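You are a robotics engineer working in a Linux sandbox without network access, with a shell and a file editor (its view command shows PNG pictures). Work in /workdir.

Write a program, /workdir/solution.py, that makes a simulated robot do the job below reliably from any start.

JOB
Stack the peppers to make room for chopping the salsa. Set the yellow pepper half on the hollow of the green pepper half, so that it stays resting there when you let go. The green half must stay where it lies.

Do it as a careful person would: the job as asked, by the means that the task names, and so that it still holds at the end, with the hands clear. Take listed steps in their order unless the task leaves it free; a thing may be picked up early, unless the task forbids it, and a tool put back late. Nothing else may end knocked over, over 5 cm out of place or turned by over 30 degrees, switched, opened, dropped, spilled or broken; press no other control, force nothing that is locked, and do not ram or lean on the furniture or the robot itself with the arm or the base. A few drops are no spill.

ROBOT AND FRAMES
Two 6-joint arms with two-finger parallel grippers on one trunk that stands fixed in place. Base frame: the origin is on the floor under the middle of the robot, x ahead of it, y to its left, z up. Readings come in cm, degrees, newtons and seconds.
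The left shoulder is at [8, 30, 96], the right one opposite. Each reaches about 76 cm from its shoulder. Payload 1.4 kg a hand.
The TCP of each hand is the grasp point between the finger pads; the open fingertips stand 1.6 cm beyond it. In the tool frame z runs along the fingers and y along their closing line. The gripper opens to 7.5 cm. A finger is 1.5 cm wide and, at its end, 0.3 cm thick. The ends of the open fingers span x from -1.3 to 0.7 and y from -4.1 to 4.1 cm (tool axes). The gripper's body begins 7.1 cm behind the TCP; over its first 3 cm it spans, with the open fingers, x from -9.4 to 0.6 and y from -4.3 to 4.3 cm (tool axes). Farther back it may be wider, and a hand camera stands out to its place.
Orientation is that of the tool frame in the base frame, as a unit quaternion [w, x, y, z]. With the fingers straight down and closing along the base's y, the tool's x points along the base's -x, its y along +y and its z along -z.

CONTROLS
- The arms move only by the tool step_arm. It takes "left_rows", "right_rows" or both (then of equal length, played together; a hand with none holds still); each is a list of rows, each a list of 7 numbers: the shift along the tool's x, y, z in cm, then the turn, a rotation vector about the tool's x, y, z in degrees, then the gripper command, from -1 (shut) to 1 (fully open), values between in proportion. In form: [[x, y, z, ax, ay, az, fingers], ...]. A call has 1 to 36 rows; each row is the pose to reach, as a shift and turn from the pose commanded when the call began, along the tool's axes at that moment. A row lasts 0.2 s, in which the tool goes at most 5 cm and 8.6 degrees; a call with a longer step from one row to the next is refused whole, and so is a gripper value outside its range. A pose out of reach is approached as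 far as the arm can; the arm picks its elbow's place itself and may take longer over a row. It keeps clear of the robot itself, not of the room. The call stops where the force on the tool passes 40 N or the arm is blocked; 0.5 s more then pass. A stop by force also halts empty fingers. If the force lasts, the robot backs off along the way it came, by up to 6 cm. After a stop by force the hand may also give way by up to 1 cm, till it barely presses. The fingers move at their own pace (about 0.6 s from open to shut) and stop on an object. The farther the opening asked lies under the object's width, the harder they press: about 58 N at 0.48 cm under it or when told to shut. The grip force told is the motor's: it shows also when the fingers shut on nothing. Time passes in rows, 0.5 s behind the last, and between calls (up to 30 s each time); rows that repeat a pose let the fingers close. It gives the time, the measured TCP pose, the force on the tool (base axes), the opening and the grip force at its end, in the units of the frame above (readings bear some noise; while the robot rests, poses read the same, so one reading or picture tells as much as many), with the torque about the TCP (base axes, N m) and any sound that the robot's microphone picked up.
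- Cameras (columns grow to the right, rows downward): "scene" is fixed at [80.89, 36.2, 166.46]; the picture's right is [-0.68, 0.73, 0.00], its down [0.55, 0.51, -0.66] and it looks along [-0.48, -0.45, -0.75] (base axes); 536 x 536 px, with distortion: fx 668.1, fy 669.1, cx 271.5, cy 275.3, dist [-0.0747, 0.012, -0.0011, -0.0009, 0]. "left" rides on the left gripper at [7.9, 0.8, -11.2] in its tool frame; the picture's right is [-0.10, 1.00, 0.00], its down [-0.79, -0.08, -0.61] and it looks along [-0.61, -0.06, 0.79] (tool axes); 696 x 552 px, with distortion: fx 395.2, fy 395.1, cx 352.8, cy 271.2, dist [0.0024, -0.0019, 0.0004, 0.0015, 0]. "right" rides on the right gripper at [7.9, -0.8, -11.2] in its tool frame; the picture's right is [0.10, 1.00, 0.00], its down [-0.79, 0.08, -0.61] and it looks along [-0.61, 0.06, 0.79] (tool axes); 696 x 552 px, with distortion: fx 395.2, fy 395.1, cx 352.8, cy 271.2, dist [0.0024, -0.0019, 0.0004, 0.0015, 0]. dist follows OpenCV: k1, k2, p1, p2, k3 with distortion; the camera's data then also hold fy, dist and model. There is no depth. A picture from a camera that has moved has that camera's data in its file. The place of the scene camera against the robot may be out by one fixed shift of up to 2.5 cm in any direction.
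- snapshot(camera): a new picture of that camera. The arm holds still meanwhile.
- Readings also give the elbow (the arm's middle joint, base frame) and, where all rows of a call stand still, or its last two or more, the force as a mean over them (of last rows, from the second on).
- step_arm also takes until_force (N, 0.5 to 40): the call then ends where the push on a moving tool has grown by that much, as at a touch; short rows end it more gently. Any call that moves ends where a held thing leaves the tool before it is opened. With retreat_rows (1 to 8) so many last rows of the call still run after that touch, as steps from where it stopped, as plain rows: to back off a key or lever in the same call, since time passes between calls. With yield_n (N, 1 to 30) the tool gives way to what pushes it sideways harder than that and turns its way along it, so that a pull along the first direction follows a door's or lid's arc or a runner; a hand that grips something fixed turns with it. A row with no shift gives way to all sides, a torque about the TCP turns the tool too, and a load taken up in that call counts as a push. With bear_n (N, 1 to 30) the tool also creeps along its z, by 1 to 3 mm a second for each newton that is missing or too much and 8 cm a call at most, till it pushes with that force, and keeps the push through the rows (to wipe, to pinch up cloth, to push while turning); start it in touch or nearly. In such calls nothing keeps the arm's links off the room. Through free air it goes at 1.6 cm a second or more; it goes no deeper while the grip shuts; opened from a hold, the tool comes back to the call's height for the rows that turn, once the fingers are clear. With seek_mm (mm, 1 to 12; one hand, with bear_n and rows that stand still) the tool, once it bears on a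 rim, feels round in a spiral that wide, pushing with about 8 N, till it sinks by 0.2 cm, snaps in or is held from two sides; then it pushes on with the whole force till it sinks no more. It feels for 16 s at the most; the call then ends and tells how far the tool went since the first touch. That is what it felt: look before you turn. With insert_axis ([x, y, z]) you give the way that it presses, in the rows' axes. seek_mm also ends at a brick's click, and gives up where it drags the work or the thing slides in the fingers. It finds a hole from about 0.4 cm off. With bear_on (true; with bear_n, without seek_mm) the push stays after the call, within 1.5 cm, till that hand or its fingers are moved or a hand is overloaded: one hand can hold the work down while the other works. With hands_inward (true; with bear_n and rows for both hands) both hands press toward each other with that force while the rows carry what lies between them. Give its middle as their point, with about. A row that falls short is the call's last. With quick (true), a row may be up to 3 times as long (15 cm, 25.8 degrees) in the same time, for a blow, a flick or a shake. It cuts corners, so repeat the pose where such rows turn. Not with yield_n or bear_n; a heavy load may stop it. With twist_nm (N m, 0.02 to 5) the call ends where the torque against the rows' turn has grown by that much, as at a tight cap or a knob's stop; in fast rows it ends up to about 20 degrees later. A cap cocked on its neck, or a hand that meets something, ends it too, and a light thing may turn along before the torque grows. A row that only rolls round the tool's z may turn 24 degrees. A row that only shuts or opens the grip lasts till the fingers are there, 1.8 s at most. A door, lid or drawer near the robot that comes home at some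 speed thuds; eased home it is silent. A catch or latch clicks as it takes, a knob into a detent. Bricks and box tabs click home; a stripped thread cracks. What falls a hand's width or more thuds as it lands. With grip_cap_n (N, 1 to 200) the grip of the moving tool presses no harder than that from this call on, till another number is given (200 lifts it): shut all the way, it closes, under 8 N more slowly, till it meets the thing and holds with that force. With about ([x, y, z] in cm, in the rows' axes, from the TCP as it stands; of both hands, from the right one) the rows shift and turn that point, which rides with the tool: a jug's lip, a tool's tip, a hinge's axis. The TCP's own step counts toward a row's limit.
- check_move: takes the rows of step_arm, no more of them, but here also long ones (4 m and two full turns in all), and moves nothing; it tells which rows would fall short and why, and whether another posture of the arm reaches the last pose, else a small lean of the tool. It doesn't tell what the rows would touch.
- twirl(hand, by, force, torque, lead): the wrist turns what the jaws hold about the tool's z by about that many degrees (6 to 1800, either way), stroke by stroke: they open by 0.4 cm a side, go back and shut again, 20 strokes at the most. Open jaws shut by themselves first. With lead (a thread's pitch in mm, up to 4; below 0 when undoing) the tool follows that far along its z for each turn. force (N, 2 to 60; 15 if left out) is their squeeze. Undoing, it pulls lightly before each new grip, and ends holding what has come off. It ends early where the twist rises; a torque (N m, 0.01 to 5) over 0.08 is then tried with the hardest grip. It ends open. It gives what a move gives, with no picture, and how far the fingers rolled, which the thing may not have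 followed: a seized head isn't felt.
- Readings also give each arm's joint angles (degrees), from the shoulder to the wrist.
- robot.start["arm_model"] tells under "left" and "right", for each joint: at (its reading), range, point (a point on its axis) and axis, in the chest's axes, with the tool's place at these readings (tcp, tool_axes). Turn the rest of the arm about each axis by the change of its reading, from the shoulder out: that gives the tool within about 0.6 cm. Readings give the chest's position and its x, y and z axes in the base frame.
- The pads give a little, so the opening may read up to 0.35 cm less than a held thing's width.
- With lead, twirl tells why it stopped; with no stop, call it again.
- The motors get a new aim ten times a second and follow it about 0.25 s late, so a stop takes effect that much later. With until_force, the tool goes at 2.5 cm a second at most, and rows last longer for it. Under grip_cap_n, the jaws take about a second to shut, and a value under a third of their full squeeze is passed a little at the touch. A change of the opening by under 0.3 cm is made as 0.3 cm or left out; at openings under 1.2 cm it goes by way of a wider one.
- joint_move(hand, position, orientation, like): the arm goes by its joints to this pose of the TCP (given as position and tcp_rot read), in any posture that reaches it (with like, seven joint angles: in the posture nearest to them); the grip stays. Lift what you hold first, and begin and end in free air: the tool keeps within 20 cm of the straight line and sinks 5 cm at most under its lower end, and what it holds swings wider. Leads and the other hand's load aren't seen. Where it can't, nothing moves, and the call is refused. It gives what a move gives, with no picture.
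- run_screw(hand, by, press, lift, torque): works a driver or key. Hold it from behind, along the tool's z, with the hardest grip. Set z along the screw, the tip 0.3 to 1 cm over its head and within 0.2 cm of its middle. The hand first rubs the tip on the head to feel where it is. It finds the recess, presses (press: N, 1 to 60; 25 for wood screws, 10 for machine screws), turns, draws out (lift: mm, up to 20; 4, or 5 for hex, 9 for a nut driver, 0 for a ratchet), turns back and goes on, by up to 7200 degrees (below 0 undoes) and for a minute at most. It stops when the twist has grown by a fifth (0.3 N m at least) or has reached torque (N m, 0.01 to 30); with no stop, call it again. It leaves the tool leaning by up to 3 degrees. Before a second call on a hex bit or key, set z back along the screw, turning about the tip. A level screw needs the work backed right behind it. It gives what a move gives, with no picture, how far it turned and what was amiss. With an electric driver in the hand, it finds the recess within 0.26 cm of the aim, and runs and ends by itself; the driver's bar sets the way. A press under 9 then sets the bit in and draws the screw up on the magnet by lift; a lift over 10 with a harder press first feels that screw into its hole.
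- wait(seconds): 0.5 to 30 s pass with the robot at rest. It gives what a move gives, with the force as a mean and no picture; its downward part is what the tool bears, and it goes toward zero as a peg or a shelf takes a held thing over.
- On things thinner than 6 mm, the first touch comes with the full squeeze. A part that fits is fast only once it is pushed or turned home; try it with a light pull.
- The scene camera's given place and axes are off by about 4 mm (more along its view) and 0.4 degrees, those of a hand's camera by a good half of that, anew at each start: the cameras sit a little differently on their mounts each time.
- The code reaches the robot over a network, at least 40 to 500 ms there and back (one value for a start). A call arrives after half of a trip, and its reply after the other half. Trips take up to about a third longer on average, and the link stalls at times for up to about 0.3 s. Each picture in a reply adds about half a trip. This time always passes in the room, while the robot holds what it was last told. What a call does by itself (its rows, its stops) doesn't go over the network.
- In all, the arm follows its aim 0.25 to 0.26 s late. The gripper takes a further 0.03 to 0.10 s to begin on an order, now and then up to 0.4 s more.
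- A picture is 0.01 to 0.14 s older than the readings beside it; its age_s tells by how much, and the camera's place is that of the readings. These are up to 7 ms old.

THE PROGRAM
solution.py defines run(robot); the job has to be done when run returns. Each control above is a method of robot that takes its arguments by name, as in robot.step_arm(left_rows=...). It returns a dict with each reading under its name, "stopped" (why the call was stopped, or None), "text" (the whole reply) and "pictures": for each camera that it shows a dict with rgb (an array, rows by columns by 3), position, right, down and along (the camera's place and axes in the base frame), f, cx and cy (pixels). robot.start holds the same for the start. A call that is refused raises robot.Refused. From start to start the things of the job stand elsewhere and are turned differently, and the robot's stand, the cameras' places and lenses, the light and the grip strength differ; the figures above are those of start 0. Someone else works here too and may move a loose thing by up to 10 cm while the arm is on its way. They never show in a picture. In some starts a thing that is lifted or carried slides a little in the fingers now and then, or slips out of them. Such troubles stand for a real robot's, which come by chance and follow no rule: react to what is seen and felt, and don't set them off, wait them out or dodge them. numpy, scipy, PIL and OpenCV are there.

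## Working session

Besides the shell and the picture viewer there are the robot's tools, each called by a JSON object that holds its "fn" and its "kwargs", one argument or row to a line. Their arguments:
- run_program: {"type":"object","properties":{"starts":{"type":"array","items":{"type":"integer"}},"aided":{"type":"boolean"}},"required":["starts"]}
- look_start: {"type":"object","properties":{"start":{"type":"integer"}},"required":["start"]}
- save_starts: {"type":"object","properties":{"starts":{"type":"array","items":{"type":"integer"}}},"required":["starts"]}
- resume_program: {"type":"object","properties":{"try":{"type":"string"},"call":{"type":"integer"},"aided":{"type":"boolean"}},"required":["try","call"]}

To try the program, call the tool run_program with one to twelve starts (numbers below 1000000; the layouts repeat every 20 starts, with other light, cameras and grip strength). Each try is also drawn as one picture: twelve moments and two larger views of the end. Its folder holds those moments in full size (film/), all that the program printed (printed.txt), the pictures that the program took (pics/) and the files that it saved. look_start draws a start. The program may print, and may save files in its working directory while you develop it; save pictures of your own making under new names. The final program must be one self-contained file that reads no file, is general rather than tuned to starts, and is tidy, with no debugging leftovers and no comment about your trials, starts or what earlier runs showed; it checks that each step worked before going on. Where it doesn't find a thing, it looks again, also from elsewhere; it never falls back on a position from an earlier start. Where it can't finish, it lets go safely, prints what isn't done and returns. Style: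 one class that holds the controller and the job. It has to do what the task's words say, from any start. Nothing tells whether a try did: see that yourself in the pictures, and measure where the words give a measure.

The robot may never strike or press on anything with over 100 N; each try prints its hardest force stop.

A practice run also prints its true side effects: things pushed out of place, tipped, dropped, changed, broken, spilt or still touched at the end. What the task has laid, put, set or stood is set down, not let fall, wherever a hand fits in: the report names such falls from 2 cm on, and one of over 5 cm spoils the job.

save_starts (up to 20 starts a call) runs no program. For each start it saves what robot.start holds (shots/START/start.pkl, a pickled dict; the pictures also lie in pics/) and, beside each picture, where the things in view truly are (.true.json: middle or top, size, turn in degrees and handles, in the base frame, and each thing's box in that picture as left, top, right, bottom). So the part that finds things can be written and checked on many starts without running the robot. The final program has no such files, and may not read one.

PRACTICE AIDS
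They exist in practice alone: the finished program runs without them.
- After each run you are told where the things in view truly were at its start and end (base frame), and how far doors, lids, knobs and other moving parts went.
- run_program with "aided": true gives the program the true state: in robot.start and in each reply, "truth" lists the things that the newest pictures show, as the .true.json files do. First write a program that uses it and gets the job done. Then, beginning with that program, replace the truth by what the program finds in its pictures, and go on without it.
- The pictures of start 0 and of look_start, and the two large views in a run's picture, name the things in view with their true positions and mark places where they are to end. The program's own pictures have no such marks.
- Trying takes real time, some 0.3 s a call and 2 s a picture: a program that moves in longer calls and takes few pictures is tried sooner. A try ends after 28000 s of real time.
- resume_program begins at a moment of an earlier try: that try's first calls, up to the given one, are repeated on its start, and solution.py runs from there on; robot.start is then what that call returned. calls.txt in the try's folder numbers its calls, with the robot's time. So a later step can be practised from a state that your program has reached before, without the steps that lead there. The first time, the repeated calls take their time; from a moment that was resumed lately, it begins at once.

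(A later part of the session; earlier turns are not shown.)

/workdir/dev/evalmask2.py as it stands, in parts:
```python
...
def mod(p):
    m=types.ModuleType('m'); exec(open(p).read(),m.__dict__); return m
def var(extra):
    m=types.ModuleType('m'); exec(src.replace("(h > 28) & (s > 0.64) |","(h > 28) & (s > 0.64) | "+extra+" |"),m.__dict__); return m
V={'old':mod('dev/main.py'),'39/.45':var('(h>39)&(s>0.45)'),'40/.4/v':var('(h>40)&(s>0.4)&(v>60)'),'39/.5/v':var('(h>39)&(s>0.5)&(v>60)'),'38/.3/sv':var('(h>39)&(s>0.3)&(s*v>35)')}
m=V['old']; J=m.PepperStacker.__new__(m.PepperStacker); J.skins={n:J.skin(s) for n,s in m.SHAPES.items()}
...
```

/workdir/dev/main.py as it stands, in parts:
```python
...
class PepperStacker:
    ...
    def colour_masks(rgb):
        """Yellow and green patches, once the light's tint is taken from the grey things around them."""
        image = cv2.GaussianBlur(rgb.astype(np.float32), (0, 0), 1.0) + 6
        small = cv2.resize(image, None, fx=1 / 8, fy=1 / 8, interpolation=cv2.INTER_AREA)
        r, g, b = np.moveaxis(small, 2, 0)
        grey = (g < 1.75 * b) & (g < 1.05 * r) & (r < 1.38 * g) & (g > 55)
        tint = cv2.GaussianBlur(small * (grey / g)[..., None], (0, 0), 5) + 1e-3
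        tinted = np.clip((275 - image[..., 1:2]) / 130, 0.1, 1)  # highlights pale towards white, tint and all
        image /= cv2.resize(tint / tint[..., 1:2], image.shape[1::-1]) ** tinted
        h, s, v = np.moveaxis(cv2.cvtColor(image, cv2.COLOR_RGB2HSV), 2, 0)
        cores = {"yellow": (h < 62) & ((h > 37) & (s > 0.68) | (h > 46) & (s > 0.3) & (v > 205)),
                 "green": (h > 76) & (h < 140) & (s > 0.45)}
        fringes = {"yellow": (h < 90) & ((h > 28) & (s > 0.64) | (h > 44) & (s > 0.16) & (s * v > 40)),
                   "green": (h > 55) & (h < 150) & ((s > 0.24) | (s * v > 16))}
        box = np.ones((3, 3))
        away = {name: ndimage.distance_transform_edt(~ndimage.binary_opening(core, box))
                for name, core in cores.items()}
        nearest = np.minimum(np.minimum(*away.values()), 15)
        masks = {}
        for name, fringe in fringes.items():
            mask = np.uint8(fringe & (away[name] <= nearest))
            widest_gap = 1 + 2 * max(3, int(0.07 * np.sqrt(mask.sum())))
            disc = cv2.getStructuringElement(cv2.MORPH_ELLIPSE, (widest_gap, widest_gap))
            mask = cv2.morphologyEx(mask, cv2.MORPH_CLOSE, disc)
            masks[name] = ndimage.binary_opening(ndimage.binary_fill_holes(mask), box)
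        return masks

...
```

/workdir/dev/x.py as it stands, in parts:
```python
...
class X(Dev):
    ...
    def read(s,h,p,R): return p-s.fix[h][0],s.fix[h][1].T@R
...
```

```bash
cd /workdir; python - <<'E'
s=open('dev/evalmask2.py').read()
import re
i=s.index("V={'old'"); j=s.index("\n",i)
s=s[:i]+"V={'old':mod('dev/main.py'),'39/.35/40':var('(h>39)&(s>0.35)&(s*v>40)'),'40/.4/40':var('(h>40)&(s>0.4)&(s*v>40)'),'39/.45/38':var('(h>39)&(s>0.45)&(s*v>38)')}"+s[j:]
open('dev/evalmask2.py','w').write(s)
E
time python dev/evalmask2.py 2>&1 | head -23
```

```text
['old', '39/.35/40', '40/.4/40', '39/.45/38']
yellow scene 230 miss [0.219 0.134 0.145 0.143] false [1.471 1.519 1.498 1.55 ] p99 [0.073 0.073 0.073 0.074] max [0.081 0.084 0.082 0.082]
    ('054_start2101', 3, 'scene') [0.081 0.084 0.082 0.082]
    ('055_start602', 31, 'scene') [0.08 0.08 0.08 0.08]
    ('027_start216', 58, 'scene') [0.077 0.077 0.077 0.077]
    ('055_start3141', 29, 'scene') [0.066 0.066 0.066 0.066]
    ('054_start2101', 32, 'scene') [0.063 0.063 0.063 0.063]
    ('040_start1704', 31, 'scene') [0.062 0.062 0.062 0.062]
  w ('038_start581', 3, 'scene') [0.001 0.014 0.013 0.016]
  w ('026_start9011', 3, 'scene') [0.002 0.012 0.007 0.012]
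  w ('048_start2141', 3, 'scene') [0.    0.009 0.    0.009]
  w ('026_start2004', 3, 'scene') [0.021 0.03  0.025 0.024]
yellow hand 1029 miss [1.413 0.965 1.071 1.014] false [0.695 0.914 0.83  0.855] p99 [0.109 0.085 0.093 0.086] max [0.308 0.103 0.142 0.124]
    ('055_start650', 71, 'right') [0.308 0.088 0.092 0.114]
    ('055_start650', 100, 'left') [0.281 0.098 0.102 0.096]
    ('055_start650', 42, 'right') [0.28  0.053 0.058 0.057]
    ('055_start650', 13, 'right') [0.265 0.099 0.115 0.12 ]
    ('055_start650', 73, 'right') [0.259 0.025 0.129 0.026]
    ('055_start650', 98, 'left') [0.217 0.068 0.072 0.075]
  w ('040_start1702', 29, 'left') [0.009 0.061 0.024 0.017]
  w ('055_start3133', 21, 'left') [0.009 0.041 0.01  0.009]
  w ('039_start614', 48, 'right') [0.012 0.042 0.024 0.012]
  w ('039_start632', 46, 'right') [0.015 0.043 0.038 0.033]
real	3m9.022s
user	5m47.006s
sys	0m11.486s
```

```bash
cd /workdir; python - <<'E'
s=open('dev/main.py').read()
old='''        fringes = {"yellow": (h < 90) & ((h > 28) & (s > 0.64) | (h > 44) & (s > 0.16) & (s * v > 40)),
'''
new='''        dull = ((h > 39) & (s > 0.35) | (h > 44) & (s > 0.16)) & (s * v > 40)
        fringes = {"yellow": (h < 90) & ((h > 28) & (s > 0.64) | dull),
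'''
assert old in s
open('dev/main.py','w').write(s.replace(old,new))
E
cat dev/mk.sh; sh dev/mk.sh 1; cat dev/t_light.py; python dev/t_light.py 2>&1 | tail -30
```

```text
#!/bin/sh
# dev/mk.sh 1|0 : build the instrumented solution; dev/mk.sh final : the plain one
cd /workdir
if [ "$1" = final ]; then cp dev/main.py solution.py; else (cat dev/main.py; echo "VERBOSE=$1"; cat dev/dbg.py) > solution.py; fi
import pickle,glob,numpy as np,cv2
done={int(d.split('start')[1]) for d in glob.glob('runs/*start*')}
rows={}
for d in glob.glob('shots/*'):
    s=int(d[6:])
    if s in done: continue
    P=pickle.load(open(d+'/start.pkl','rb'))['pictures']; r={}
    for c in P:
        im=P[c]['rgb'].astype(np.float32); g=im.mean(2)
        r[c+' mean']=g.mean(); r[c+' clip']=(im[...,1]>245).mean(); r[c+' warm']=np.log(im[...,0].mean()/im[...,2].mean()); r[c+' green']=np.log(im[...,1].mean()**2/im[...,0].mean()/im[...,2].mean())
        r[c+' range']=np.log((np.percentile(cv2.blur(g,(31,31)),95)+5)/(np.percentile(cv2.blur(g,(31,31)),30)+5))
    rows[s]=r
S=list(rows)
for k in rows[S[0]]:
    o=sorted(S,key=lambda s:rows[s][k]); print(k.ljust(12),[(s,round(float(rows[s][k]),2)) for s in o[:2]+o[-3:]])
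scene mean   [(619, 77.7), (548, 78.22), (518, 129.3), (595, 132.75), (617, 138.18)]
scene clip   [(3119, 0.0), (523, 0.0), (555, 0.04), (644, 0.04), (597, 0.05)]
scene warm   [(3137, 0.1), (625, 0.11), (3179, 0.47), (3131, 0.48), (550, 0.49)]
scene green  [(3104, -0.01), (624, 0.0), (568, 0.15), (3118, 0.15), (527, 0.16)]
scene range  [(624, 0.39), (563, 0.43), (3137, 1.12), (565, 1.13), (3177, 1.13)]
right mean   [(586, 64.34), (626, 65.09), (617, 132.07), (658, 137.34), (540, 137.9)]
right clip   [(549, 0.0), (609, 0.0), (3102, 0.05), (504, 0.05), (3142, 0.05)]
right warm   [(562, 0.13), (3197, 0.18), (3159, 0.54), (582, 0.55), (3181, 0.55)]
right green  [(3132, 0.0), (658, 0.01), (549, 0.17), (525, 0.18), (3144, 0.2)]
right range  [(644, 0.56), (578, 0.57), (3190, 1.06), (571, 1.06), (3142, 1.09)]
left mean    [(3137, 74.56), (551, 77.01), (643, 128.07), (3194, 128.75), (658, 129.43)]
left clip    [(633, 0.0), (564, 0.0), (639, 0.05), (630, 0.06), (3184, 0.07)]
left warm    [(501, 0.04), (594, 0.04), (3124, 0.37), (556, 0.38), (585, 0.38)]
left green   [(654, -0.01), (3124, -0.0), (3101, 0.14), (3197, 0.14), (551, 0.15)]
left range   [(3180, 0.45), (585, 0.5), (639, 1.16), (514, 1.17), (565, 1.25)]
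```

{"fn": "run_program", "kwargs": {
  "starts": [650,630,3137,565,3177,617,644,597,3142,3184,639,514]
}}

```text
start 650: the program ran to its end; ended at 57 s after 34 calls; force stops 0; side effects: none; picture: runs/056_start650/film.png
truly, at the start (base frame, cm): yellow pepper half middle [49.0, 8.3, 91.5], turned 105.0 degrees; green pepper half middle [47.8, -17.4, 91.8], turned -148.0 degrees; kitchen scale tare button middle [45.8, -78.1, 91.9], slid to -0.0 (shut 0.0, open 0.2); kitchen scale middle [54.0, -72.0, 90.9], turned -86.0 degrees
truly, at the end (base frame, cm): yellow pepper half middle [47.8, -17.5, 94.7], turned 106.0 degrees; green pepper half middle [47.8, -17.5, 91.8], turned -148.0 degrees; kitchen scale tare button middle [45.8, -78.1, 91.9], slid to -0.0 (shut 0.0, open 0.2); pastry brush middle [54.0, 72.0, 90.6], turned -75.0 degrees; kitchen scale middle [54.0, -72.0, 90.9], turned -86.0 degrees
truly, parts that move: kitchen scale tare button slides from 0 (shut) to 2 (open) mm: -0 at the start, -0 to -0 on the way, -0 at the end
The yellow half rests on the hollow of the green half.

start 630: the program ran to its end; ended at 54 s after 32 calls; force stops 0; side effects: none; picture: runs/056_start630/film.png
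truly, at the start (base frame, cm): yellow pepper half middle [49.0, 8.3, 91.5], turned 105.0 degrees; green pepper half middle [47.8, -17.4, 91.8], turned -148.0 degrees; kitchen scale middle [54.0, -72.0, 90.9], turned -86.0 degrees
truly, at the end (base frame, cm): yellow pepper half middle [47.9, -17.6, 94.7], turned 103.0 degrees; green pepper half middle [47.8, -17.5, 91.8], turned -148.0 degrees; teaspoon middle [46.0, 70.0, 90.7], turned -82.0 degrees; kitchen scale tare button middle [45.8, -78.1, 91.9], slid to -0.0 (shut 0.0, open 0.2); pastry brush middle [54.0, 72.0, 90.6], turned -75.0 degrees; kitchen scale middle [54.0, -72.0, 90.9], turned -86.0 degrees
truly, parts that move: kitchen scale tare button slides from 0 (shut) to 2 (open) mm: -0 at the start, -0 to -0 on the way, -0 at the end
The yellow half rests on the hollow of the green half.

start 3137: the program ran to its end; ended at 60 s after 33 calls; force stops 0; side effects: none; picture: runs/056_start3137/film.png
truly, at the start (base frame, cm): yellow pepper half middle [57.8, 15.0, 91.5], turned 69.0 degrees; green pepper half middle [49.7, -11.1, 91.8], turned 130.0 degrees; left middle cupboard door middle [44.9, 32.2, 50.5], turned to 0.0 degrees (shut 0.0, open 108.0); right middle cupboard door middle [44.9, -12.6, 50.5], turned to 0.0 degrees (shut 0.0, open 108.0)
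truly, at the end (base frame, cm): yellow pepper half middle [49.5, -11.4, 94.6], turned 61.0 degrees; green pepper half middle [49.7, -11.2, 91.8], turned 130.0 degrees; teaspoon middle [56.0, 70.0, 90.7], turned -82.0 degrees; kitchen scale tare button middle [55.8, -78.1, 91.9], slid to -0.0 (shut 0.0, open 0.2)
truly, parts that move: left middle cupboard door turns from 0 (shut) to 108 (open) degrees: 0 at the start, 0 to 0 on the way, 0 at the end; right middle cupboard door turns from 0 (shut) to 108 (open) degrees: 0 at the start, 0 to 0 on the way, 0 at the end; kitchen scale tare button slides from 0 (shut) to 2 (open) mm: -0 at the start, -0 to -0 on the way, -0 at the end
The yellow half rests on the hollow of the green half.

start 565: the program ran to its end; ended at 61 s after 30 calls; force stops 0; side effects: none; picture: runs/056_start565/film.png
truly, at the start (base frame, cm): yellow pepper half middle [49.9, 24.7, 91.5], turned -53.0 degrees; green pepper half middle [42.4, -13.4, 91.8], turned -24.0 degrees; kitchen scale middle [54.0, -72.0, 90.9], turned -86.0 degrees; teaspoon middle [46.0, 70.0, 90.7], turned -82.0 degrees
truly, at the end (base frame, cm): yellow pepper half middle [42.8, -13.2, 94.7], turned -123.0 degrees; green pepper half middle [42.4, -13.4, 91.8], turned -25.0 degrees; teaspoon middle [46.0, 70.0, 90.7], turned -82.0 degrees; kitchen scale tare button middle [45.8, -78.1, 91.9], slid to -0.0 (shut 0.0, open 0.2); pastry brush middle [54.0, 72.0, 90.6], turned -75.0 degrees; kitchen scale middle [54.0, -72.0, 90.9], turned -86.0 degrees
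truly, parts that move: kitchen scale tare button slides from 0 (shut) to 2 (open) mm: -0 at the start, -0 to -0 on the way, -0 at the end
The yellow half rests on the hollow of the green half.

start 3177: the program ran to its end; ended at 70 s after 30 calls; force stops 0; side effects: none; picture: runs/056_start3177/film.png
truly, at the start (base frame, cm): yellow pepper half middle [57.8, 15.0, 91.5], turned 69.0 degrees; green pepper half middle [49.7, -11.1, 91.8], turned 130.0 degrees; left middle cupboard door middle [44.9, 32.2, 50.5], turned to 0.0 degrees (shut 0.0, open 108.0); right middle cupboard door middle [44.9, -12.6, 50.5], turned to 0.0 degrees (shut 0.0, open 108.0)
truly, at the end (base frame, cm): yellow pepper half middle [49.6, -11.5, 94.7], turned 52.0 degrees; green pepper half middle [49.6, -11.1, 91.8], turned 131.0 degrees; kitchen scale tare button middle [55.8, -78.1, 91.9], slid to -0.0 (shut 0.0, open 0.2)
truly, parts that move: left middle cupboard door turns from 0 (shut) to 108 (open) degrees: 0 at the start, 0 to 0 on the way, 0 at the end; right middle cupboard door turns from 0 (shut) to 108 (open) degrees: 0 at the start, 0 to 0 on the way, 0 at the end; kitchen scale tare button slides from 0 (shut) to 2 (open) mm: -0 at the start, -0 to -0 on the way, -0 at the end
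The yellow half rests on the hollow of the green half.

start 617: the program ran to its end; ended at 58 s after 34 calls; force stops 0; side effects: none; picture: runs/056_start617/film.png
truly, at the start (base frame, cm): yellow pepper half middle [57.8, 15.0, 91.5], turned 69.0 degrees; green pepper half middle [49.7, -11.1, 91.8], turned 130.0 degrees; left middle cupboard door middle [44.9, 32.2, 50.5], turned to 0.0 degrees (shut 0.0, open 108.0); right middle cupboard door middle [44.9, -12.6, 50.5], turned to 0.0 degrees (shut 0.0, open 108.0)
truly, at the end (base frame, cm): yellow pepper half middle [49.6, -11.4, 94.6], turned 50.0 degrees; green pepper half middle [49.6, -11.2, 91.8], turned 130.0 degrees; kitchen scale tare button middle [55.8, -78.1, 91.9], slid to -0.0 (shut 0.0, open 0.2)
truly, parts that move: left middle cupboard door turns from 0 (shut) to 108 (open) degrees: 0 at the start, 0 to 0 on the way, 0 at the end; right middle cupboard door turns from 0 (shut) to 108 (open) degrees: 0 at the start, 0 to 0 on the way, 0 at the end; kitchen scale tare button slides from 0 (shut) to 2 (open) mm: -0 at the start, -0 to -0 on the way, -0 at the end
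The yellow half rests on the hollow of the green half.

start 644: the program ran to its end; ended at 62 s after 32 calls; force stops 0; side effects: none; picture: runs/056_start644/film.png
truly, at the start (base frame, cm): yellow pepper half middle [53.6, 27.6, 91.5], turned 70.0 degrees; green pepper half middle [51.4, 4.4, 91.8], turned -120.0 degrees; kitchen scale tare button middle [45.8, -73.1, 91.9], slid to -0.0 (shut 0.0, open 0.2); kitchen scale middle [54.0, -67.0, 90.9], turned -86.0 degrees; top pan unit pan drawer middle [54.6, -65.4, 77.0], slid to 0.0 (shut 0.0, open 47.5)
truly, at the end (base frame, cm): yellow pepper half middle [51.7, 4.3, 94.7], turned 70.0 degrees; green pepper half middle [51.4, 4.4, 91.8], turned -120.0 degrees; teaspoon middle [46.0, 75.0, 90.7], turned -82.0 degrees; kitchen scale middle [54.0, -67.0, 90.9], turned -86.0 degrees; pastry brush middle [54.0, 77.0, 90.6], turned -75.0 degrees; top pan unit pan drawer middle [54.6, -65.4, 77.0], slid to 0.0 (shut 0.0, open 47.5)
truly, parts that move: kitchen scale tare button slides from 0 (shut) to 2 (open) mm: -0 at the start, -0 to -0 on the way, -0 at the end; top pan unit pan drawer slides from 0 (shut) to 475 (open) mm: 0 at the start, 0 to 0 on the way, 0 at the end
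The yellow half rests on the hollow of the green half.

start 597: the program ran to its end; ended at 66 s after 30 calls; force stops 0; side effects: none; picture: runs/056_start597/film.png
truly, at the start (base frame, cm): yellow pepper half middle [57.8, 15.0, 91.5], turned 69.0 degrees; green pepper half middle [49.7, -11.1, 91.8], turned 130.0 degrees; left middle cupboard door middle [44.9, 32.2, 50.5], turned to 0.0 degrees (shut 0.0, open 108.0); right middle cupboard door middle [44.9, -12.6, 50.5], turned to 0.0 degrees (shut 0.0, open 108.0)
truly, at the end (base frame, cm): yellow pepper half middle [49.5, -11.4, 94.6], turned 51.0 degrees; green pepper half middle [49.6, -11.1, 91.8], turned 130.0 degrees; teaspoon middle [56.0, 70.0, 90.7], turned -82.0 degrees; kitchen scale tare button middle [55.8, -78.1, 91.9], slid to -0.0 (shut 0.0, open 0.2)
truly, parts that move: left middle cupboard door turns from 0 (shut) to 108 (open) degrees: 0 at the start, 0 to 0 on the way, 0 at the end; right middle cupboard door turns from 0 (shut) to 108 (open) degrees: 0 at the start, 0 to 0 on the way, 0 at the end; kitchen scale tare button slides from 0 (shut) to 2 (open) mm: -0 at the start, -0 to -0 on the way, -0 at the end
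The yellow half rests on the hollow of the green half.

start 3142: the program ran to its end; ended at 60 s after 34 calls; force stops 0; side effects: none; picture: runs/056_start3142/film.png
truly, at the start (base frame, cm): yellow pepper half middle [59.3, 23.6, 91.5], turned -118.0 degrees; green pepper half middle [57.1, 0.5, 91.8], turned 46.0 degrees; left middle cupboard door middle [39.9, 32.2, 50.5], turned to 0.0 degrees (shut 0.0, open 108.0); right middle cupboard door middle [39.9, -12.6, 50.5], turned to 0.0 degrees (shut 0.0, open 108.0); teaspoon middle [51.0, 70.0, 90.7], turned -82.0 degrees
truly, at the end (base frame, cm): yellow pepper half middle [57.4, 0.4, 94.7], turned -121.0 degrees; green pepper half middle [57.1, 0.5, 91.8], turned 46.0 degrees; teaspoon middle [51.0, 70.0, 90.7], turned -82.0 degrees; kitchen scale middle [59.0, -72.0, 90.9], turned -86.0 degrees; pastry brush middle [59.0, 72.0, 90.6], turned -75.0 degrees
truly, parts that move: left middle cupboard door turns from 0 (shut) to 108 (open) degrees: 0 at the start, 0 to 0 on the way, 0 at the end; right middle cupboard door turns from 0 (shut) to 108 (open) degrees: 0 at the start, 0 to 0 on the way, 0 at the end
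The yellow half rests on the hollow of the green half.

start 3184: the program ran to its end; ended at 50 s after 29 calls; force stops 0; side effects: none; picture: runs/056_start3184/film.png
truly, at the start (base frame, cm): yellow pepper half middle [53.6, 27.6, 91.5], turned 70.0 degrees; green pepper half middle [51.4, 4.4, 91.8], turned -120.0 degrees; kitchen scale tare button middle [45.8, -73.1, 91.9], slid to -0.0 (shut 0.0, open 0.2); kitchen scale middle [54.0, -67.0, 90.9], turned -86.0 degrees; top pan unit pan drawer middle [54.6, -65.4, 77.0], slid to 0.0 (shut 0.0, open 47.5)
truly, at the end (base frame, cm): yellow pepper half middle [51.7, 4.2, 94.7], turned 68.0 degrees; green pepper half middle [51.4, 4.4, 91.8], turned -120.0 degrees; kitchen scale middle [54.0, -67.0, 90.9], turned -86.0 degrees; top pan unit pan drawer middle [54.6, -65.4, 77.0], slid to 0.0 (shut 0.0, open 47.5)
truly, parts that move: kitchen scale tare button slides from 0 (shut) to 2 (open) mm: -0 at the start, -0 to -0 on the way, -0 at the end; top pan unit pan drawer slides from 0 (shut) to 475 (open) mm: 0 at the start, 0 to 0 on the way, 0 at the end
The yellow half rests on the hollow of the green half.

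start 639: the program ran to its end; ended at 59 s after 32 calls; force stops 0; side effects: none; picture: runs/056_start639/film.png
truly, at the start (base frame, cm): yellow pepper half middle [48.1, 1.3, 91.5], turned 58.0 degrees; green pepper half middle [43.8, -14.6, 91.8], turned 164.0 degrees; teaspoon middle [46.0, 65.0, 90.7], turned -82.0 degrees; pastry brush middle [54.0, 67.0, 90.6], turned -75.0 degrees; kitchen scale middle [54.0, -77.0, 90.9], turned -86.0 degrees
truly, at the end (base frame, cm): yellow pepper half middle [43.7, -14.5, 94.7], turned 37.0 degrees; green pepper half middle [43.7, -14.7, 91.8], turned 164.0 degrees; teaspoon middle [46.0, 65.0, 90.7], turned -82.0 degrees; kitchen scale tare button middle [45.8, -83.1, 91.9], slid to -0.0 (shut 0.0, open 0.2); kitchen scale middle [54.0, -77.0, 90.9], turned -86.0 degrees
truly, parts that move: kitchen scale tare button slides from 0 (shut) to 2 (open) mm: -0 at the start, -0 to -0 on the way, -0 at the end
The yellow half rests on the hollow of the green half.

start 514: the program ran to its end; ended at 143 s after 85 calls; force stops 0; side effects: none; picture: runs/056_start514/film.png
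truly, at the start (base frame, cm): yellow pepper half middle [51.2, 9.0, 91.5], turned -146.0 degrees; green pepper half middle [45.3, -18.6, 91.8], turned -85.0 degrees; teaspoon middle [46.0, 65.0, 90.7], turned -82.0 degrees; pastry brush middle [54.0, 67.0, 90.6], turned -75.0 degrees; kitchen scale middle [54.0, -77.0, 90.9], turned -86.0 degrees
truly, at the end (base frame, cm): yellow pepper half middle [45.3, -18.5, 94.6], turned -78.0 degrees; green pepper half middle [45.3, -18.6, 91.8], turned -85.0 degrees; teaspoon middle [46.0, 65.0, 90.7], turned -82.0 degrees; pastry brush middle [54.0, 67.0, 90.6], turned -75.0 degrees; kitchen scale tare button middle [45.8, -83.1, 91.9], slid to -0.0 (shut 0.0, open 0.2); kitchen scale middle [54.0, -77.0, 90.9], turned -86.0 degrees
truly, parts that move: kitchen scale tare button slides from 0 (shut) to 2 (open) mm: -0 at the start, -0 to -0 on the way, -0 at the end
A step failed: the left arm stopped short: stopped in row 14 (left hand): the held thing left the tool; the commanded pose is now the measured one.
The yellow half rests on the hollow of the green half.
```

```bash
cd /workdir; cut -c1-200 runs/056_start514/log.txt | grep -v "look " | head -120
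```

```text
[1|4.9]   mv l 20 tool [ 19.75  53.71 101.89] lag [-0.25 -0.28 -0.13] gap 7.49 0.0 F [-2.0, -3.9, -2.4] 
[2|9.0]   mv r 17 tool [ 19.88 -53.59 102.11] lag [-0.12  0.42  0.09] gap 7.49 0.2 F [-0.8, 3.4, -2.1] 
[3|9.0] search green True ['s'] mid [ 45.29 -16.77  91.8 ] yaw -84 tilt 0 iou [0.95]
[3|9.0] search yellow True ['s'] mid [51.19 11.01 91.5 ] yaw -145 tilt 0 iou [0.94]
[3|9.0] PLAN left stack ypr [-54.96 -45.     0.  ] slack 6.2 
[5|18.2]   mv l 29 tool [48.89 14.45 98.97] lag [-0.05  0.22  0.07] gap 7.49 0.1 F [-4.9, 1.1, -1.6] 
[6|18.2] search yellow True ['l', 's'] mid [51.07 11.09 91.5 ] yaw -146 tilt 0 iou [0.94 0.94]
[6|18.2] track yellow True ['l'] mid [51.04 11.12 91.5 ] yaw -146 tilt 0 iou [0.94]
[6|18.2] PLAN left shift ypr [-56.43 -25.     0.  ] slack 2.3 (array([42.04,  2.12, 90.  ]), -86)
[7|21.8]   mv l 5 tool [ 49.7   13.25 100.28] lag [0.04 0.05 0.24] gap 7.49 0.2 F [-7.9, 3.1, -3.1] 
[8|21.8] search yellow True ['l', 's'] mid [51.09 11.09 91.5 ] yaw -146 tilt 0 iou [0.96 0.94]
[8|21.8] track yellow True ['l'] mid [51.08 11.11 91.5 ] yaw -146 tilt 0 iou [0.96]
[8|21.8] PLAN left shift ypr [-56.43 -25.    -0.  ] slack 2.5 (array([42.08,  2.11, 90.  ]), -86)
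[9|25.9]   mv l 7 tool [50.73 11.54 96.03] lag [-0.1   0.16  0.27] gap 7.49 0.1 F [-6.2, 2.9, -1.7] 
[10|25.9] track yellow True ['l'] mid [51.06 11.11 91.5 ] yaw -146 tilt 0 iou [0.96]
[11|28.3]   mv l 5 tool [51.05 11.34 92.1 ] lag [ 0.1   0.08 -0.12] gap 7.49 0.1 F [4.1, -0.5, 0.9] 
[12|29.1]   mv l 1 tool [50.98 11.38 92.15] lag [ 0.24  0.04 -0.47] gap 7.49 0.1 F [11.2, -3.4, 2.0] 
[13|30.0]   mv l 1 tool [50.79 11.45 92.17] lag [ 0.18  0.07 -0.8 ] gap 7.49 0.2 F [6.9, -2.2, 0.7] 
[14|30.9]   mv l 1 tool [50.55 11.56 92.11] lag [-0.11  0.21 -1.19] gap 7.49 0.0 F [-0.9, 1.2, -2.4] 
[15|30.9] track yellow True ['l'] mid [51.05 11.15 91.5 ] yaw -147 tilt 0 iou [0.97]
[16|32.4]   mv l 1 tool [50.96 11.46 93.27] lag [ 0.    0.21 -0.41] gap 7.49 0.0 F [-7.2, 4.4, -2.8] 
[17|33.5]   mv l 2 tool [50.84 11.39 92.66] lag [ 0.    0.14 -0.25] gap 7.49 0.1 F [9.3, -3.5, 1.8] 
[18|33.5] track yellow True ['l'] mid [51.06 11.13 91.5 ] yaw -147 tilt 0 iou [0.97]
[19|36.2]   mv l 4 tool [50.73 11.48 92.6 ] lag [-0.09  0.2  -0.28] gap 6.27 9.7 F [-1.6, -0.3, -0.1] 
[20|36.2] track yellow True ['l'] mid [51.03 11.04 91.46] yaw -146 tilt 1 iou [0.97]
[21|39.0]   mv l 7 tool [50.68 11.45 97.42] lag [-0.16  0.23 -0.06] gap 6.27 9.1 F [-9.0, 2.9, -4.4] 
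[22|39.0] track yellow True ['l'] mid [50.98 11.04 96.38] yaw -147 tilt 3 iou [0.97]
[23|43.8]   mv l 15 tool [42.1   2.59 97.55] lag [0. 0. 0.] gap 4.06 0.0 F [4.3, -3.5, 1.3] 
>>> A step failed: the left arm stopped short: stopped in row 14 (left hand): the held thing left the tool; the commanded pose is now the measured one.
[24|45.4]   mv l 4 tool [42.1   2.59 97.53] lag [ 0.    0.   -0.02] gap 7.46 0.0 F [0.0, 0.1, 0.7] 
[25|46.9]   mv l 4 tool [ 41.88   2.62 100.79] lag [-0.    0.03  0.29] gap 7.46 0.0 F [-4.6, 5.6, -4.3] 
[26|48.6]   mv l 5 tool [ 39.07   3.26 106.34] lag [-0.11 -0.01  0.28] gap 7.46 0.1 F [-3.3, 5.2, -3.7] 
[29|56.0]   mv l 27 tool [ 19.47  56.23 101.88] lag [-0.04 -0.25  0.01] gap 7.46 0.1 F [0.8, 0.1, 1.7] 
[30|56.0] track green True ['s'] mid [ 45.34 -16.8   91.8 ] yaw -84 tilt 0 iou [0.94]
[30|56.0] search yellow True ['s'] mid [44.01  5.57 91.5 ] yaw -117 tilt 0 iou [0.95]
[30|56.0] PLAN left shift ypr [-27.26 -20.    -0.  ] slack 3.6 (array([41.01,  2.57, 90.  ]), -77)
[32|64.3]   mv l 26 tool [ 42.21   6.79 100.41] lag [0.04 0.27 0.17] gap 7.46 0.1 F [-6.6, 5.7, -3.8] 
[33|64.3] search yellow True ['l', 's'] mid [43.91  5.49 91.5 ] yaw -119 tilt 0 iou [0.96 0.95]
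[33|64.3] track yellow True ['l'] mid [43.86  5.46 91.5 ] yaw -117 tilt 0 iou [0.96]
[33|64.3] PLAN left shift ypr [-27.15 -20.     0.  ] slack 3.4 (array([37.86,  2.46, 90.  ]), -77)
[34|68.3]   mv l 7 tool [43.61  5.44 96.47] lag [0.11 0.09 0.62] gap 7.46 0.0 F [0.2, 0.2, 2.0] 
[35|69.2]   mv l 1 tool [43.57  5.48 95.83] lag [ 0.14 -0.05  0.42] gap 7.46 0.0 F [-2.0, 2.4, -0.7] 
[36|69.2] track yellow True ['l'] mid [43.83  5.45 91.5 ] yaw -117 tilt 0 iou [0.97]
[37|71.6]   mv l 5 tool [43.34  5.65 92.2 ] lag [-0.02 -0.02  0.09] gap 7.46 0.1 F [3.0, -2.2, 1.4] 
[38|72.5]   mv l 1 tool [43.4   5.66 92.1 ] lag [-0.12  0.02 -0.35] gap 7.46 0.1 F [5.7, -2.6, 2.2] 
[39|73.3]   mv l 1 tool [43.39  5.64 92.1 ] lag [-0.24  0.04 -0.78] gap 7.46 0.1 F [-3.4, 2.4, -3.4] 
[40|74.3]   mv l 1 tool [43.69  5.6  92.65] lag [-0.05  0.03 -0.67] gap 7.46 0.0 F [-1.3, 1.3, -1.0] 
[41|74.3] track yellow True ['l'] mid [43.84  5.46 91.5 ] yaw -117 tilt 0 iou [0.98]
[42|77.0]   mv l 4 tool [43.59  5.51 92.53] lag [-0.09 -0.   -0.65] gap 6.24 9.0 F [-0.3, 0.2, 0.0] 
[43|77.0] track yellow True ['l'] mid [43.82  5.44 91.54] yaw -117 tilt 1 iou [0.97]
[44|79.5]   mv l 6 tool [43.77  5.56 97.48] lag [ 0.05  0.01 -0.16] gap 6.21 8.6 F [-9.3, 6.8, -5.6] 
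[45|80.4]   mv l 1 tool [43.67  5.46 97.37] lag [ 0.09 -0.08  0.22] gap 6.21 9.0 F [0.3, 0.1, 0.4] 
[46|81.2]   mv l 1 tool [43.49  5.59 96.64] lag [-0.05 -0.04 -0.13] gap 6.21 8.4 F [-4.7, 3.3, -3.2] 
[47|82.1]   mv l 1 tool [43.61  5.64 96.73] lag [-0.07  0.05 -0.39] gap 6.21 8.7 F [-3.3, 3.1, -3.8] 
[48|82.1] track yellow True ['l'] mid [43.81  5.52 95.88] yaw -117 tilt 3 iou [0.97]
[49|85.5]   mv l 10 tool [37.56  2.45 96.31] lag [-0.08  0.09 -0.61] gap 6.21 8.5 F [-1.2, 0.9, -2.3] 
[50|85.5] track yellow True ['l'] mid [37.6   2.39 95.39] yaw -79 tilt 4 iou [0.96]
[51|87.9]   mv l 5 tool [37.54  2.26 92.92] lag [-0.18 -0.08 -0.47] gap 6.21 8.8 F [2.2, -2.0, 0.7] 
[52|89.5]   mv l 4 tool [37.54  2.28 92.9 ] lag [-0.18 -0.06 -0.49] gap 7.49 0.0 F [2.8, -3.2, 0.3] 
[53|91.0]   mv l 4 tool [37.55  2.29 95.92] lag [-0.   -0.02 -0.45] gap 7.49 0.0 F [-3.8, 4.7, -4.1] 
[54|92.7]   mv l 5 tool [ 36.03   2.   102.29] lag [-0.02 -0.07  0.19] gap 7.49 0.1 F [-4.0, 4.8, -3.5] 
[57|100.1]   mv l 27 tool [ 19.4   56.06 101.77] lag [-0.08 -0.38 -0.16] gap 7.49 0.1 F [-1.0, -2.8, -1.8] 
[58|100.1] track green True ['l', 's'] mid [ 45.29 -16.82  91.8 ] yaw -82 tilt 0 iou [0.98 0.94]
[58|100.1] track yellow True ['l', 's'] mid [37.71  2.55 91.53] yaw -77 tilt 0 iou [0.97 0.95]
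[58|100.1] PLAN right stack ypr [ 13.08 -20.    -0.  ] slack 3.4 
[60|108.2]   mv r 27 tool [ 35.66   2.11 100.74] lag [-0.03  0.01  0.51] gap 7.49 0.0 F [-3.2, -5.1, -2.4] 
[61|108.2] search yellow True ['r', 's'] mid [37.72  2.59 91.5 ] yaw -77 tilt 0 iou [0.97 0.95]
[61|108.2] track yellow True ['r'] mid [37.71  2.57 91.5 ] yaw -77 tilt 0 iou [0.97]
[61|108.2] PLAN right stack ypr [ 13.35 -20.    -0.  ] slack 4.0 
[62|112.0]   mv r 8 tool [37.12  2.95 95.72] lag [-0.26  0.48  0.2 ] gap 7.49 0.1 F [2.3, 4.0, 1.4] 
[63|112.8]   mv r 1 tool [37.29  2.5  95.49] lag [-0.33  0.5  -0.34] gap 7.49 0.0 F [2.8, 2.9, 0.5] 
[64|113.7]   mv r 1 tool [37.39  2.47 95.81] lag [-0.29  0.49 -0.56] gap 7.49 0.1 F [2.5, 1.9, -0.7] 
[65|113.7] track yellow True ['r'] mid [37.73  2.6  91.5 ] yaw -76 tilt 0 iou [0.96]
[66|116.0]   mv r 5 tool [37.22  2.55 92.96] lag [-0.45  0.53 -0.13] gap 7.49 0.0 F [3.8, 4.1, 1.2] 
[67|116.9]   mv r 1 tool [37.41  2.54 92.79] lag [-0.41  0.56  0.14] gap 7.49 0.1 F [3.3, 4.7, 1.6] 
[68|116.9] track yellow True ['r'] mid [37.73  2.6  91.5 ] yaw -77 tilt 0 iou [0.97]
[69|119.6]   mv r 4 tool [37.44  2.55 92.77] lag [-0.4   0.57  0.14] gap 6.27 9.5 F [0.9, 1.6, 0.6] 
[70|119.6] track yellow True ['r'] mid [37.7   2.54 91.51] yaw -79 tilt 5 iou [0.96]
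[71|122.1]   mv r 6 tool [37.52  2.28 97.13] lag [-0.32  0.31 -0.03] gap 6.27 9.0 F [-3.6, -3.8, -3.7] 
[72|122.1] track yellow True ['r'] mid [37.78  2.25 95.92] yaw -79 tilt 6 iou [0.97]
[73|125.7]   mv r 11 tool [41.87 -9.07 96.91] lag [-0.47  0.44 -0.39] gap 6.27 9.7 F [3.7, 1.9, 0.4] 
[74|126.8]   mv r 2 tool [41.86 -9.09 98.03] lag [-0.48  0.42 -0.47] gap 6.27 9.1 F [-6.7, -2.5, -5.2] 
[75|126.8] track yellow True ['r'] mid [42.32 -9.27 96.89] yaw -80 tilt 7 iou [0.97]
[76|129.9]   mv r 9 tool [ 44.81 -16.51  97.87] lag [-0.54  0.36 -0.2 ] gap 6.27 9.1 F [-4.3, -0.7, -2.1] 
[77|129.9] track yellow True ['r'] mid [ 45.1  -16.56  96.56] yaw -80 tilt 4 iou [0.96]
[77|129.9] track green True ['r'] mid [ 45.03 -16.73  91.8 ] yaw -82 tilt 0 iou [0.93]
[78|131.9]   mv r 3 tool [ 45.35 -16.86  97.03] lag [-0.34  0.44  0.55] gap 6.27 9.2 F [-3.2, -0.4, 1.0] 
[79|133.0]   mv r 2 tool [ 45.16 -16.92  96.34] lag [-0.32  0.46  0.62] gap 6.27 9.2 F [-0.6, -0.2, 0.6] 
[80|134.7]   mv r 4 tool [ 45.16 -16.94  96.31] lag [-0.32  0.44  0.59] gap 7.46 0.1 F [-1.7, -0.3, 0.1] 
[81|136.1]   mv r 4 tool [ 45.02 -16.98  98.78] lag [-0.31  0.44  0.09] gap 7.46 0.0 F [-5.1, -2.1, -3.2] 
[82|137.8]   mv r 5 tool [ 43.73 -17.38 104.12] lag [-0.17  0.33 -0.33] gap 7.46 0.0 F [-4.1, -0.6, -4.3] 
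[84|143.2]   mv r 20 tool [ 19.39 -51.55 102.44] lag [-0.31  0.7  -0.01] gap 7.46 0.0 F [0.3, 3.9, -2.2] 
[85|143.2] track green True ['r', 's'] mid [ 45.3  -16.75  91.8 ] yaw -80 tilt 0 iou [0.96 0.98]
[85|143.2] track yellow True ['r', 's'] mid [ 45.47 -16.71  94.54] yaw -76 tilt 2 iou [0.96 0.94]
>>> The yellow half rests on the hollow of the green half.
```

View /workdir/runs/056_start514/film.png

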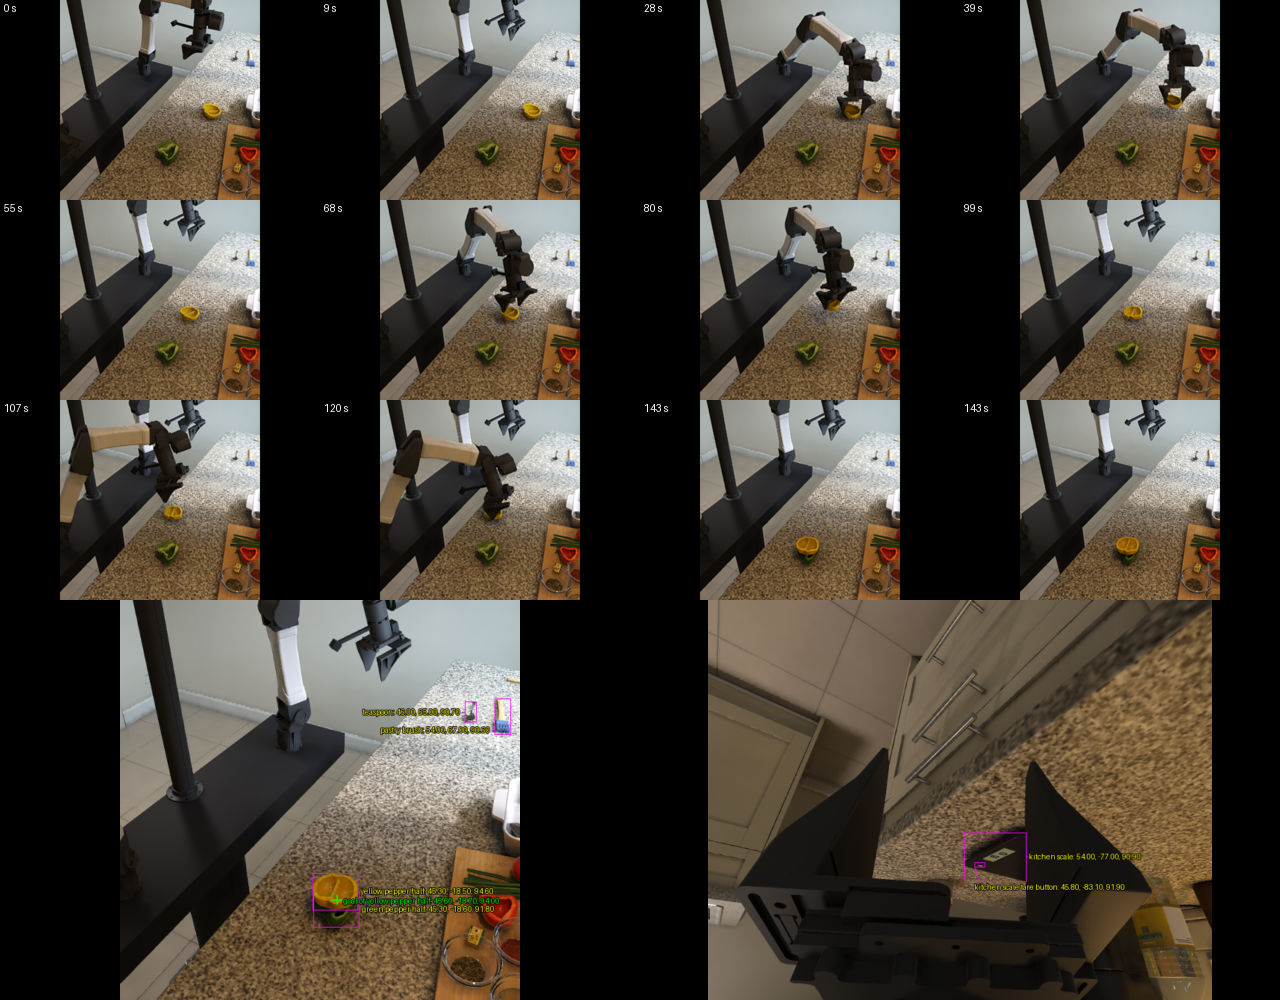

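```bash
cd /workdir; cp dev/main.py dev/main_v056.py; sh dev/mk.sh final; cmp solution.py dev/main.py && python -m py_compile solution.py && awk 'length>120' solution.py | wc -l; grep -n -E "open\(|pickle|imwrite|truth|VERBOSE|import os|import sys" solution.py; grep -n "#" solution.py | cut -c1-170; python -m pyflakes solution.py 2>&1 | head; ls runs | grep -c start4[0-9][0-9][0-9][0-9][0-9]
```

```text
0
29:# Outline of a finger as its camera sees it: tool x, distance outward from the pad, tool z.
33:# Balls that cover what stands out from the hand: middle in the tool frame, and radius.
38:# The halves in mm, at even steps round their upright axis: three radii, and the height of the cut.
51:HOLLOW = np.array([0.15, 0.35, 3.1])  # where the yellow half's foot rests, in the green half's frame
55:# How far a fit may shift and turn a half, along and about the half's own axes.
120:        self.sighted = {hand: (np.eye(4), np.eye(4)) for hand in HANDS}  # last read and true pose
121:        self.mount = {}  # each hand's camera in the frame of its tool
129:        self.hand = None  # the hand that is at the halves
130:        self.aim = None  # the pose in which that hand is to take the yellow half
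131:        self.failed = {hand: [] for hand in HANDS}  # the aims that came to nothing
132:        self.held = None  # the yellow half in the frame of the tool that holds it
133:        self.source = None  # how the held half lay when it was picked up
137:    # ---- arms ----
249:    # ---- pictures ----
293:        tinted = np.clip((275 - image[..., 1:2]) / 130, 0.1, 1)  # highlights pale towards white, tint and all
330:        # The green half's hollow may be too dark to have a colour, and be bounded by the yellow half.
424:        # Light may make the counter much warmer or cooler, but hardly greener.
436:    # ---- the halves ----
545:            self.search(views[:1], name, LYING)  # with nothing to lean on, an upright pose that fits is the likelier
595:    # ---- planning ----
657:        # Costs by hand, spot, turn of the half and grip; the first spot and turn are the present ones.
691:    # ---- the job ----
710:        except RuntimeError:  # until a hand has looked, the map may show things farther off than they are
732:        with contextlib.suppress(RuntimeError):  # the arm reports a loss if the loose wall shifts between the pads
python3.13: No module named pyflakes
0
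```

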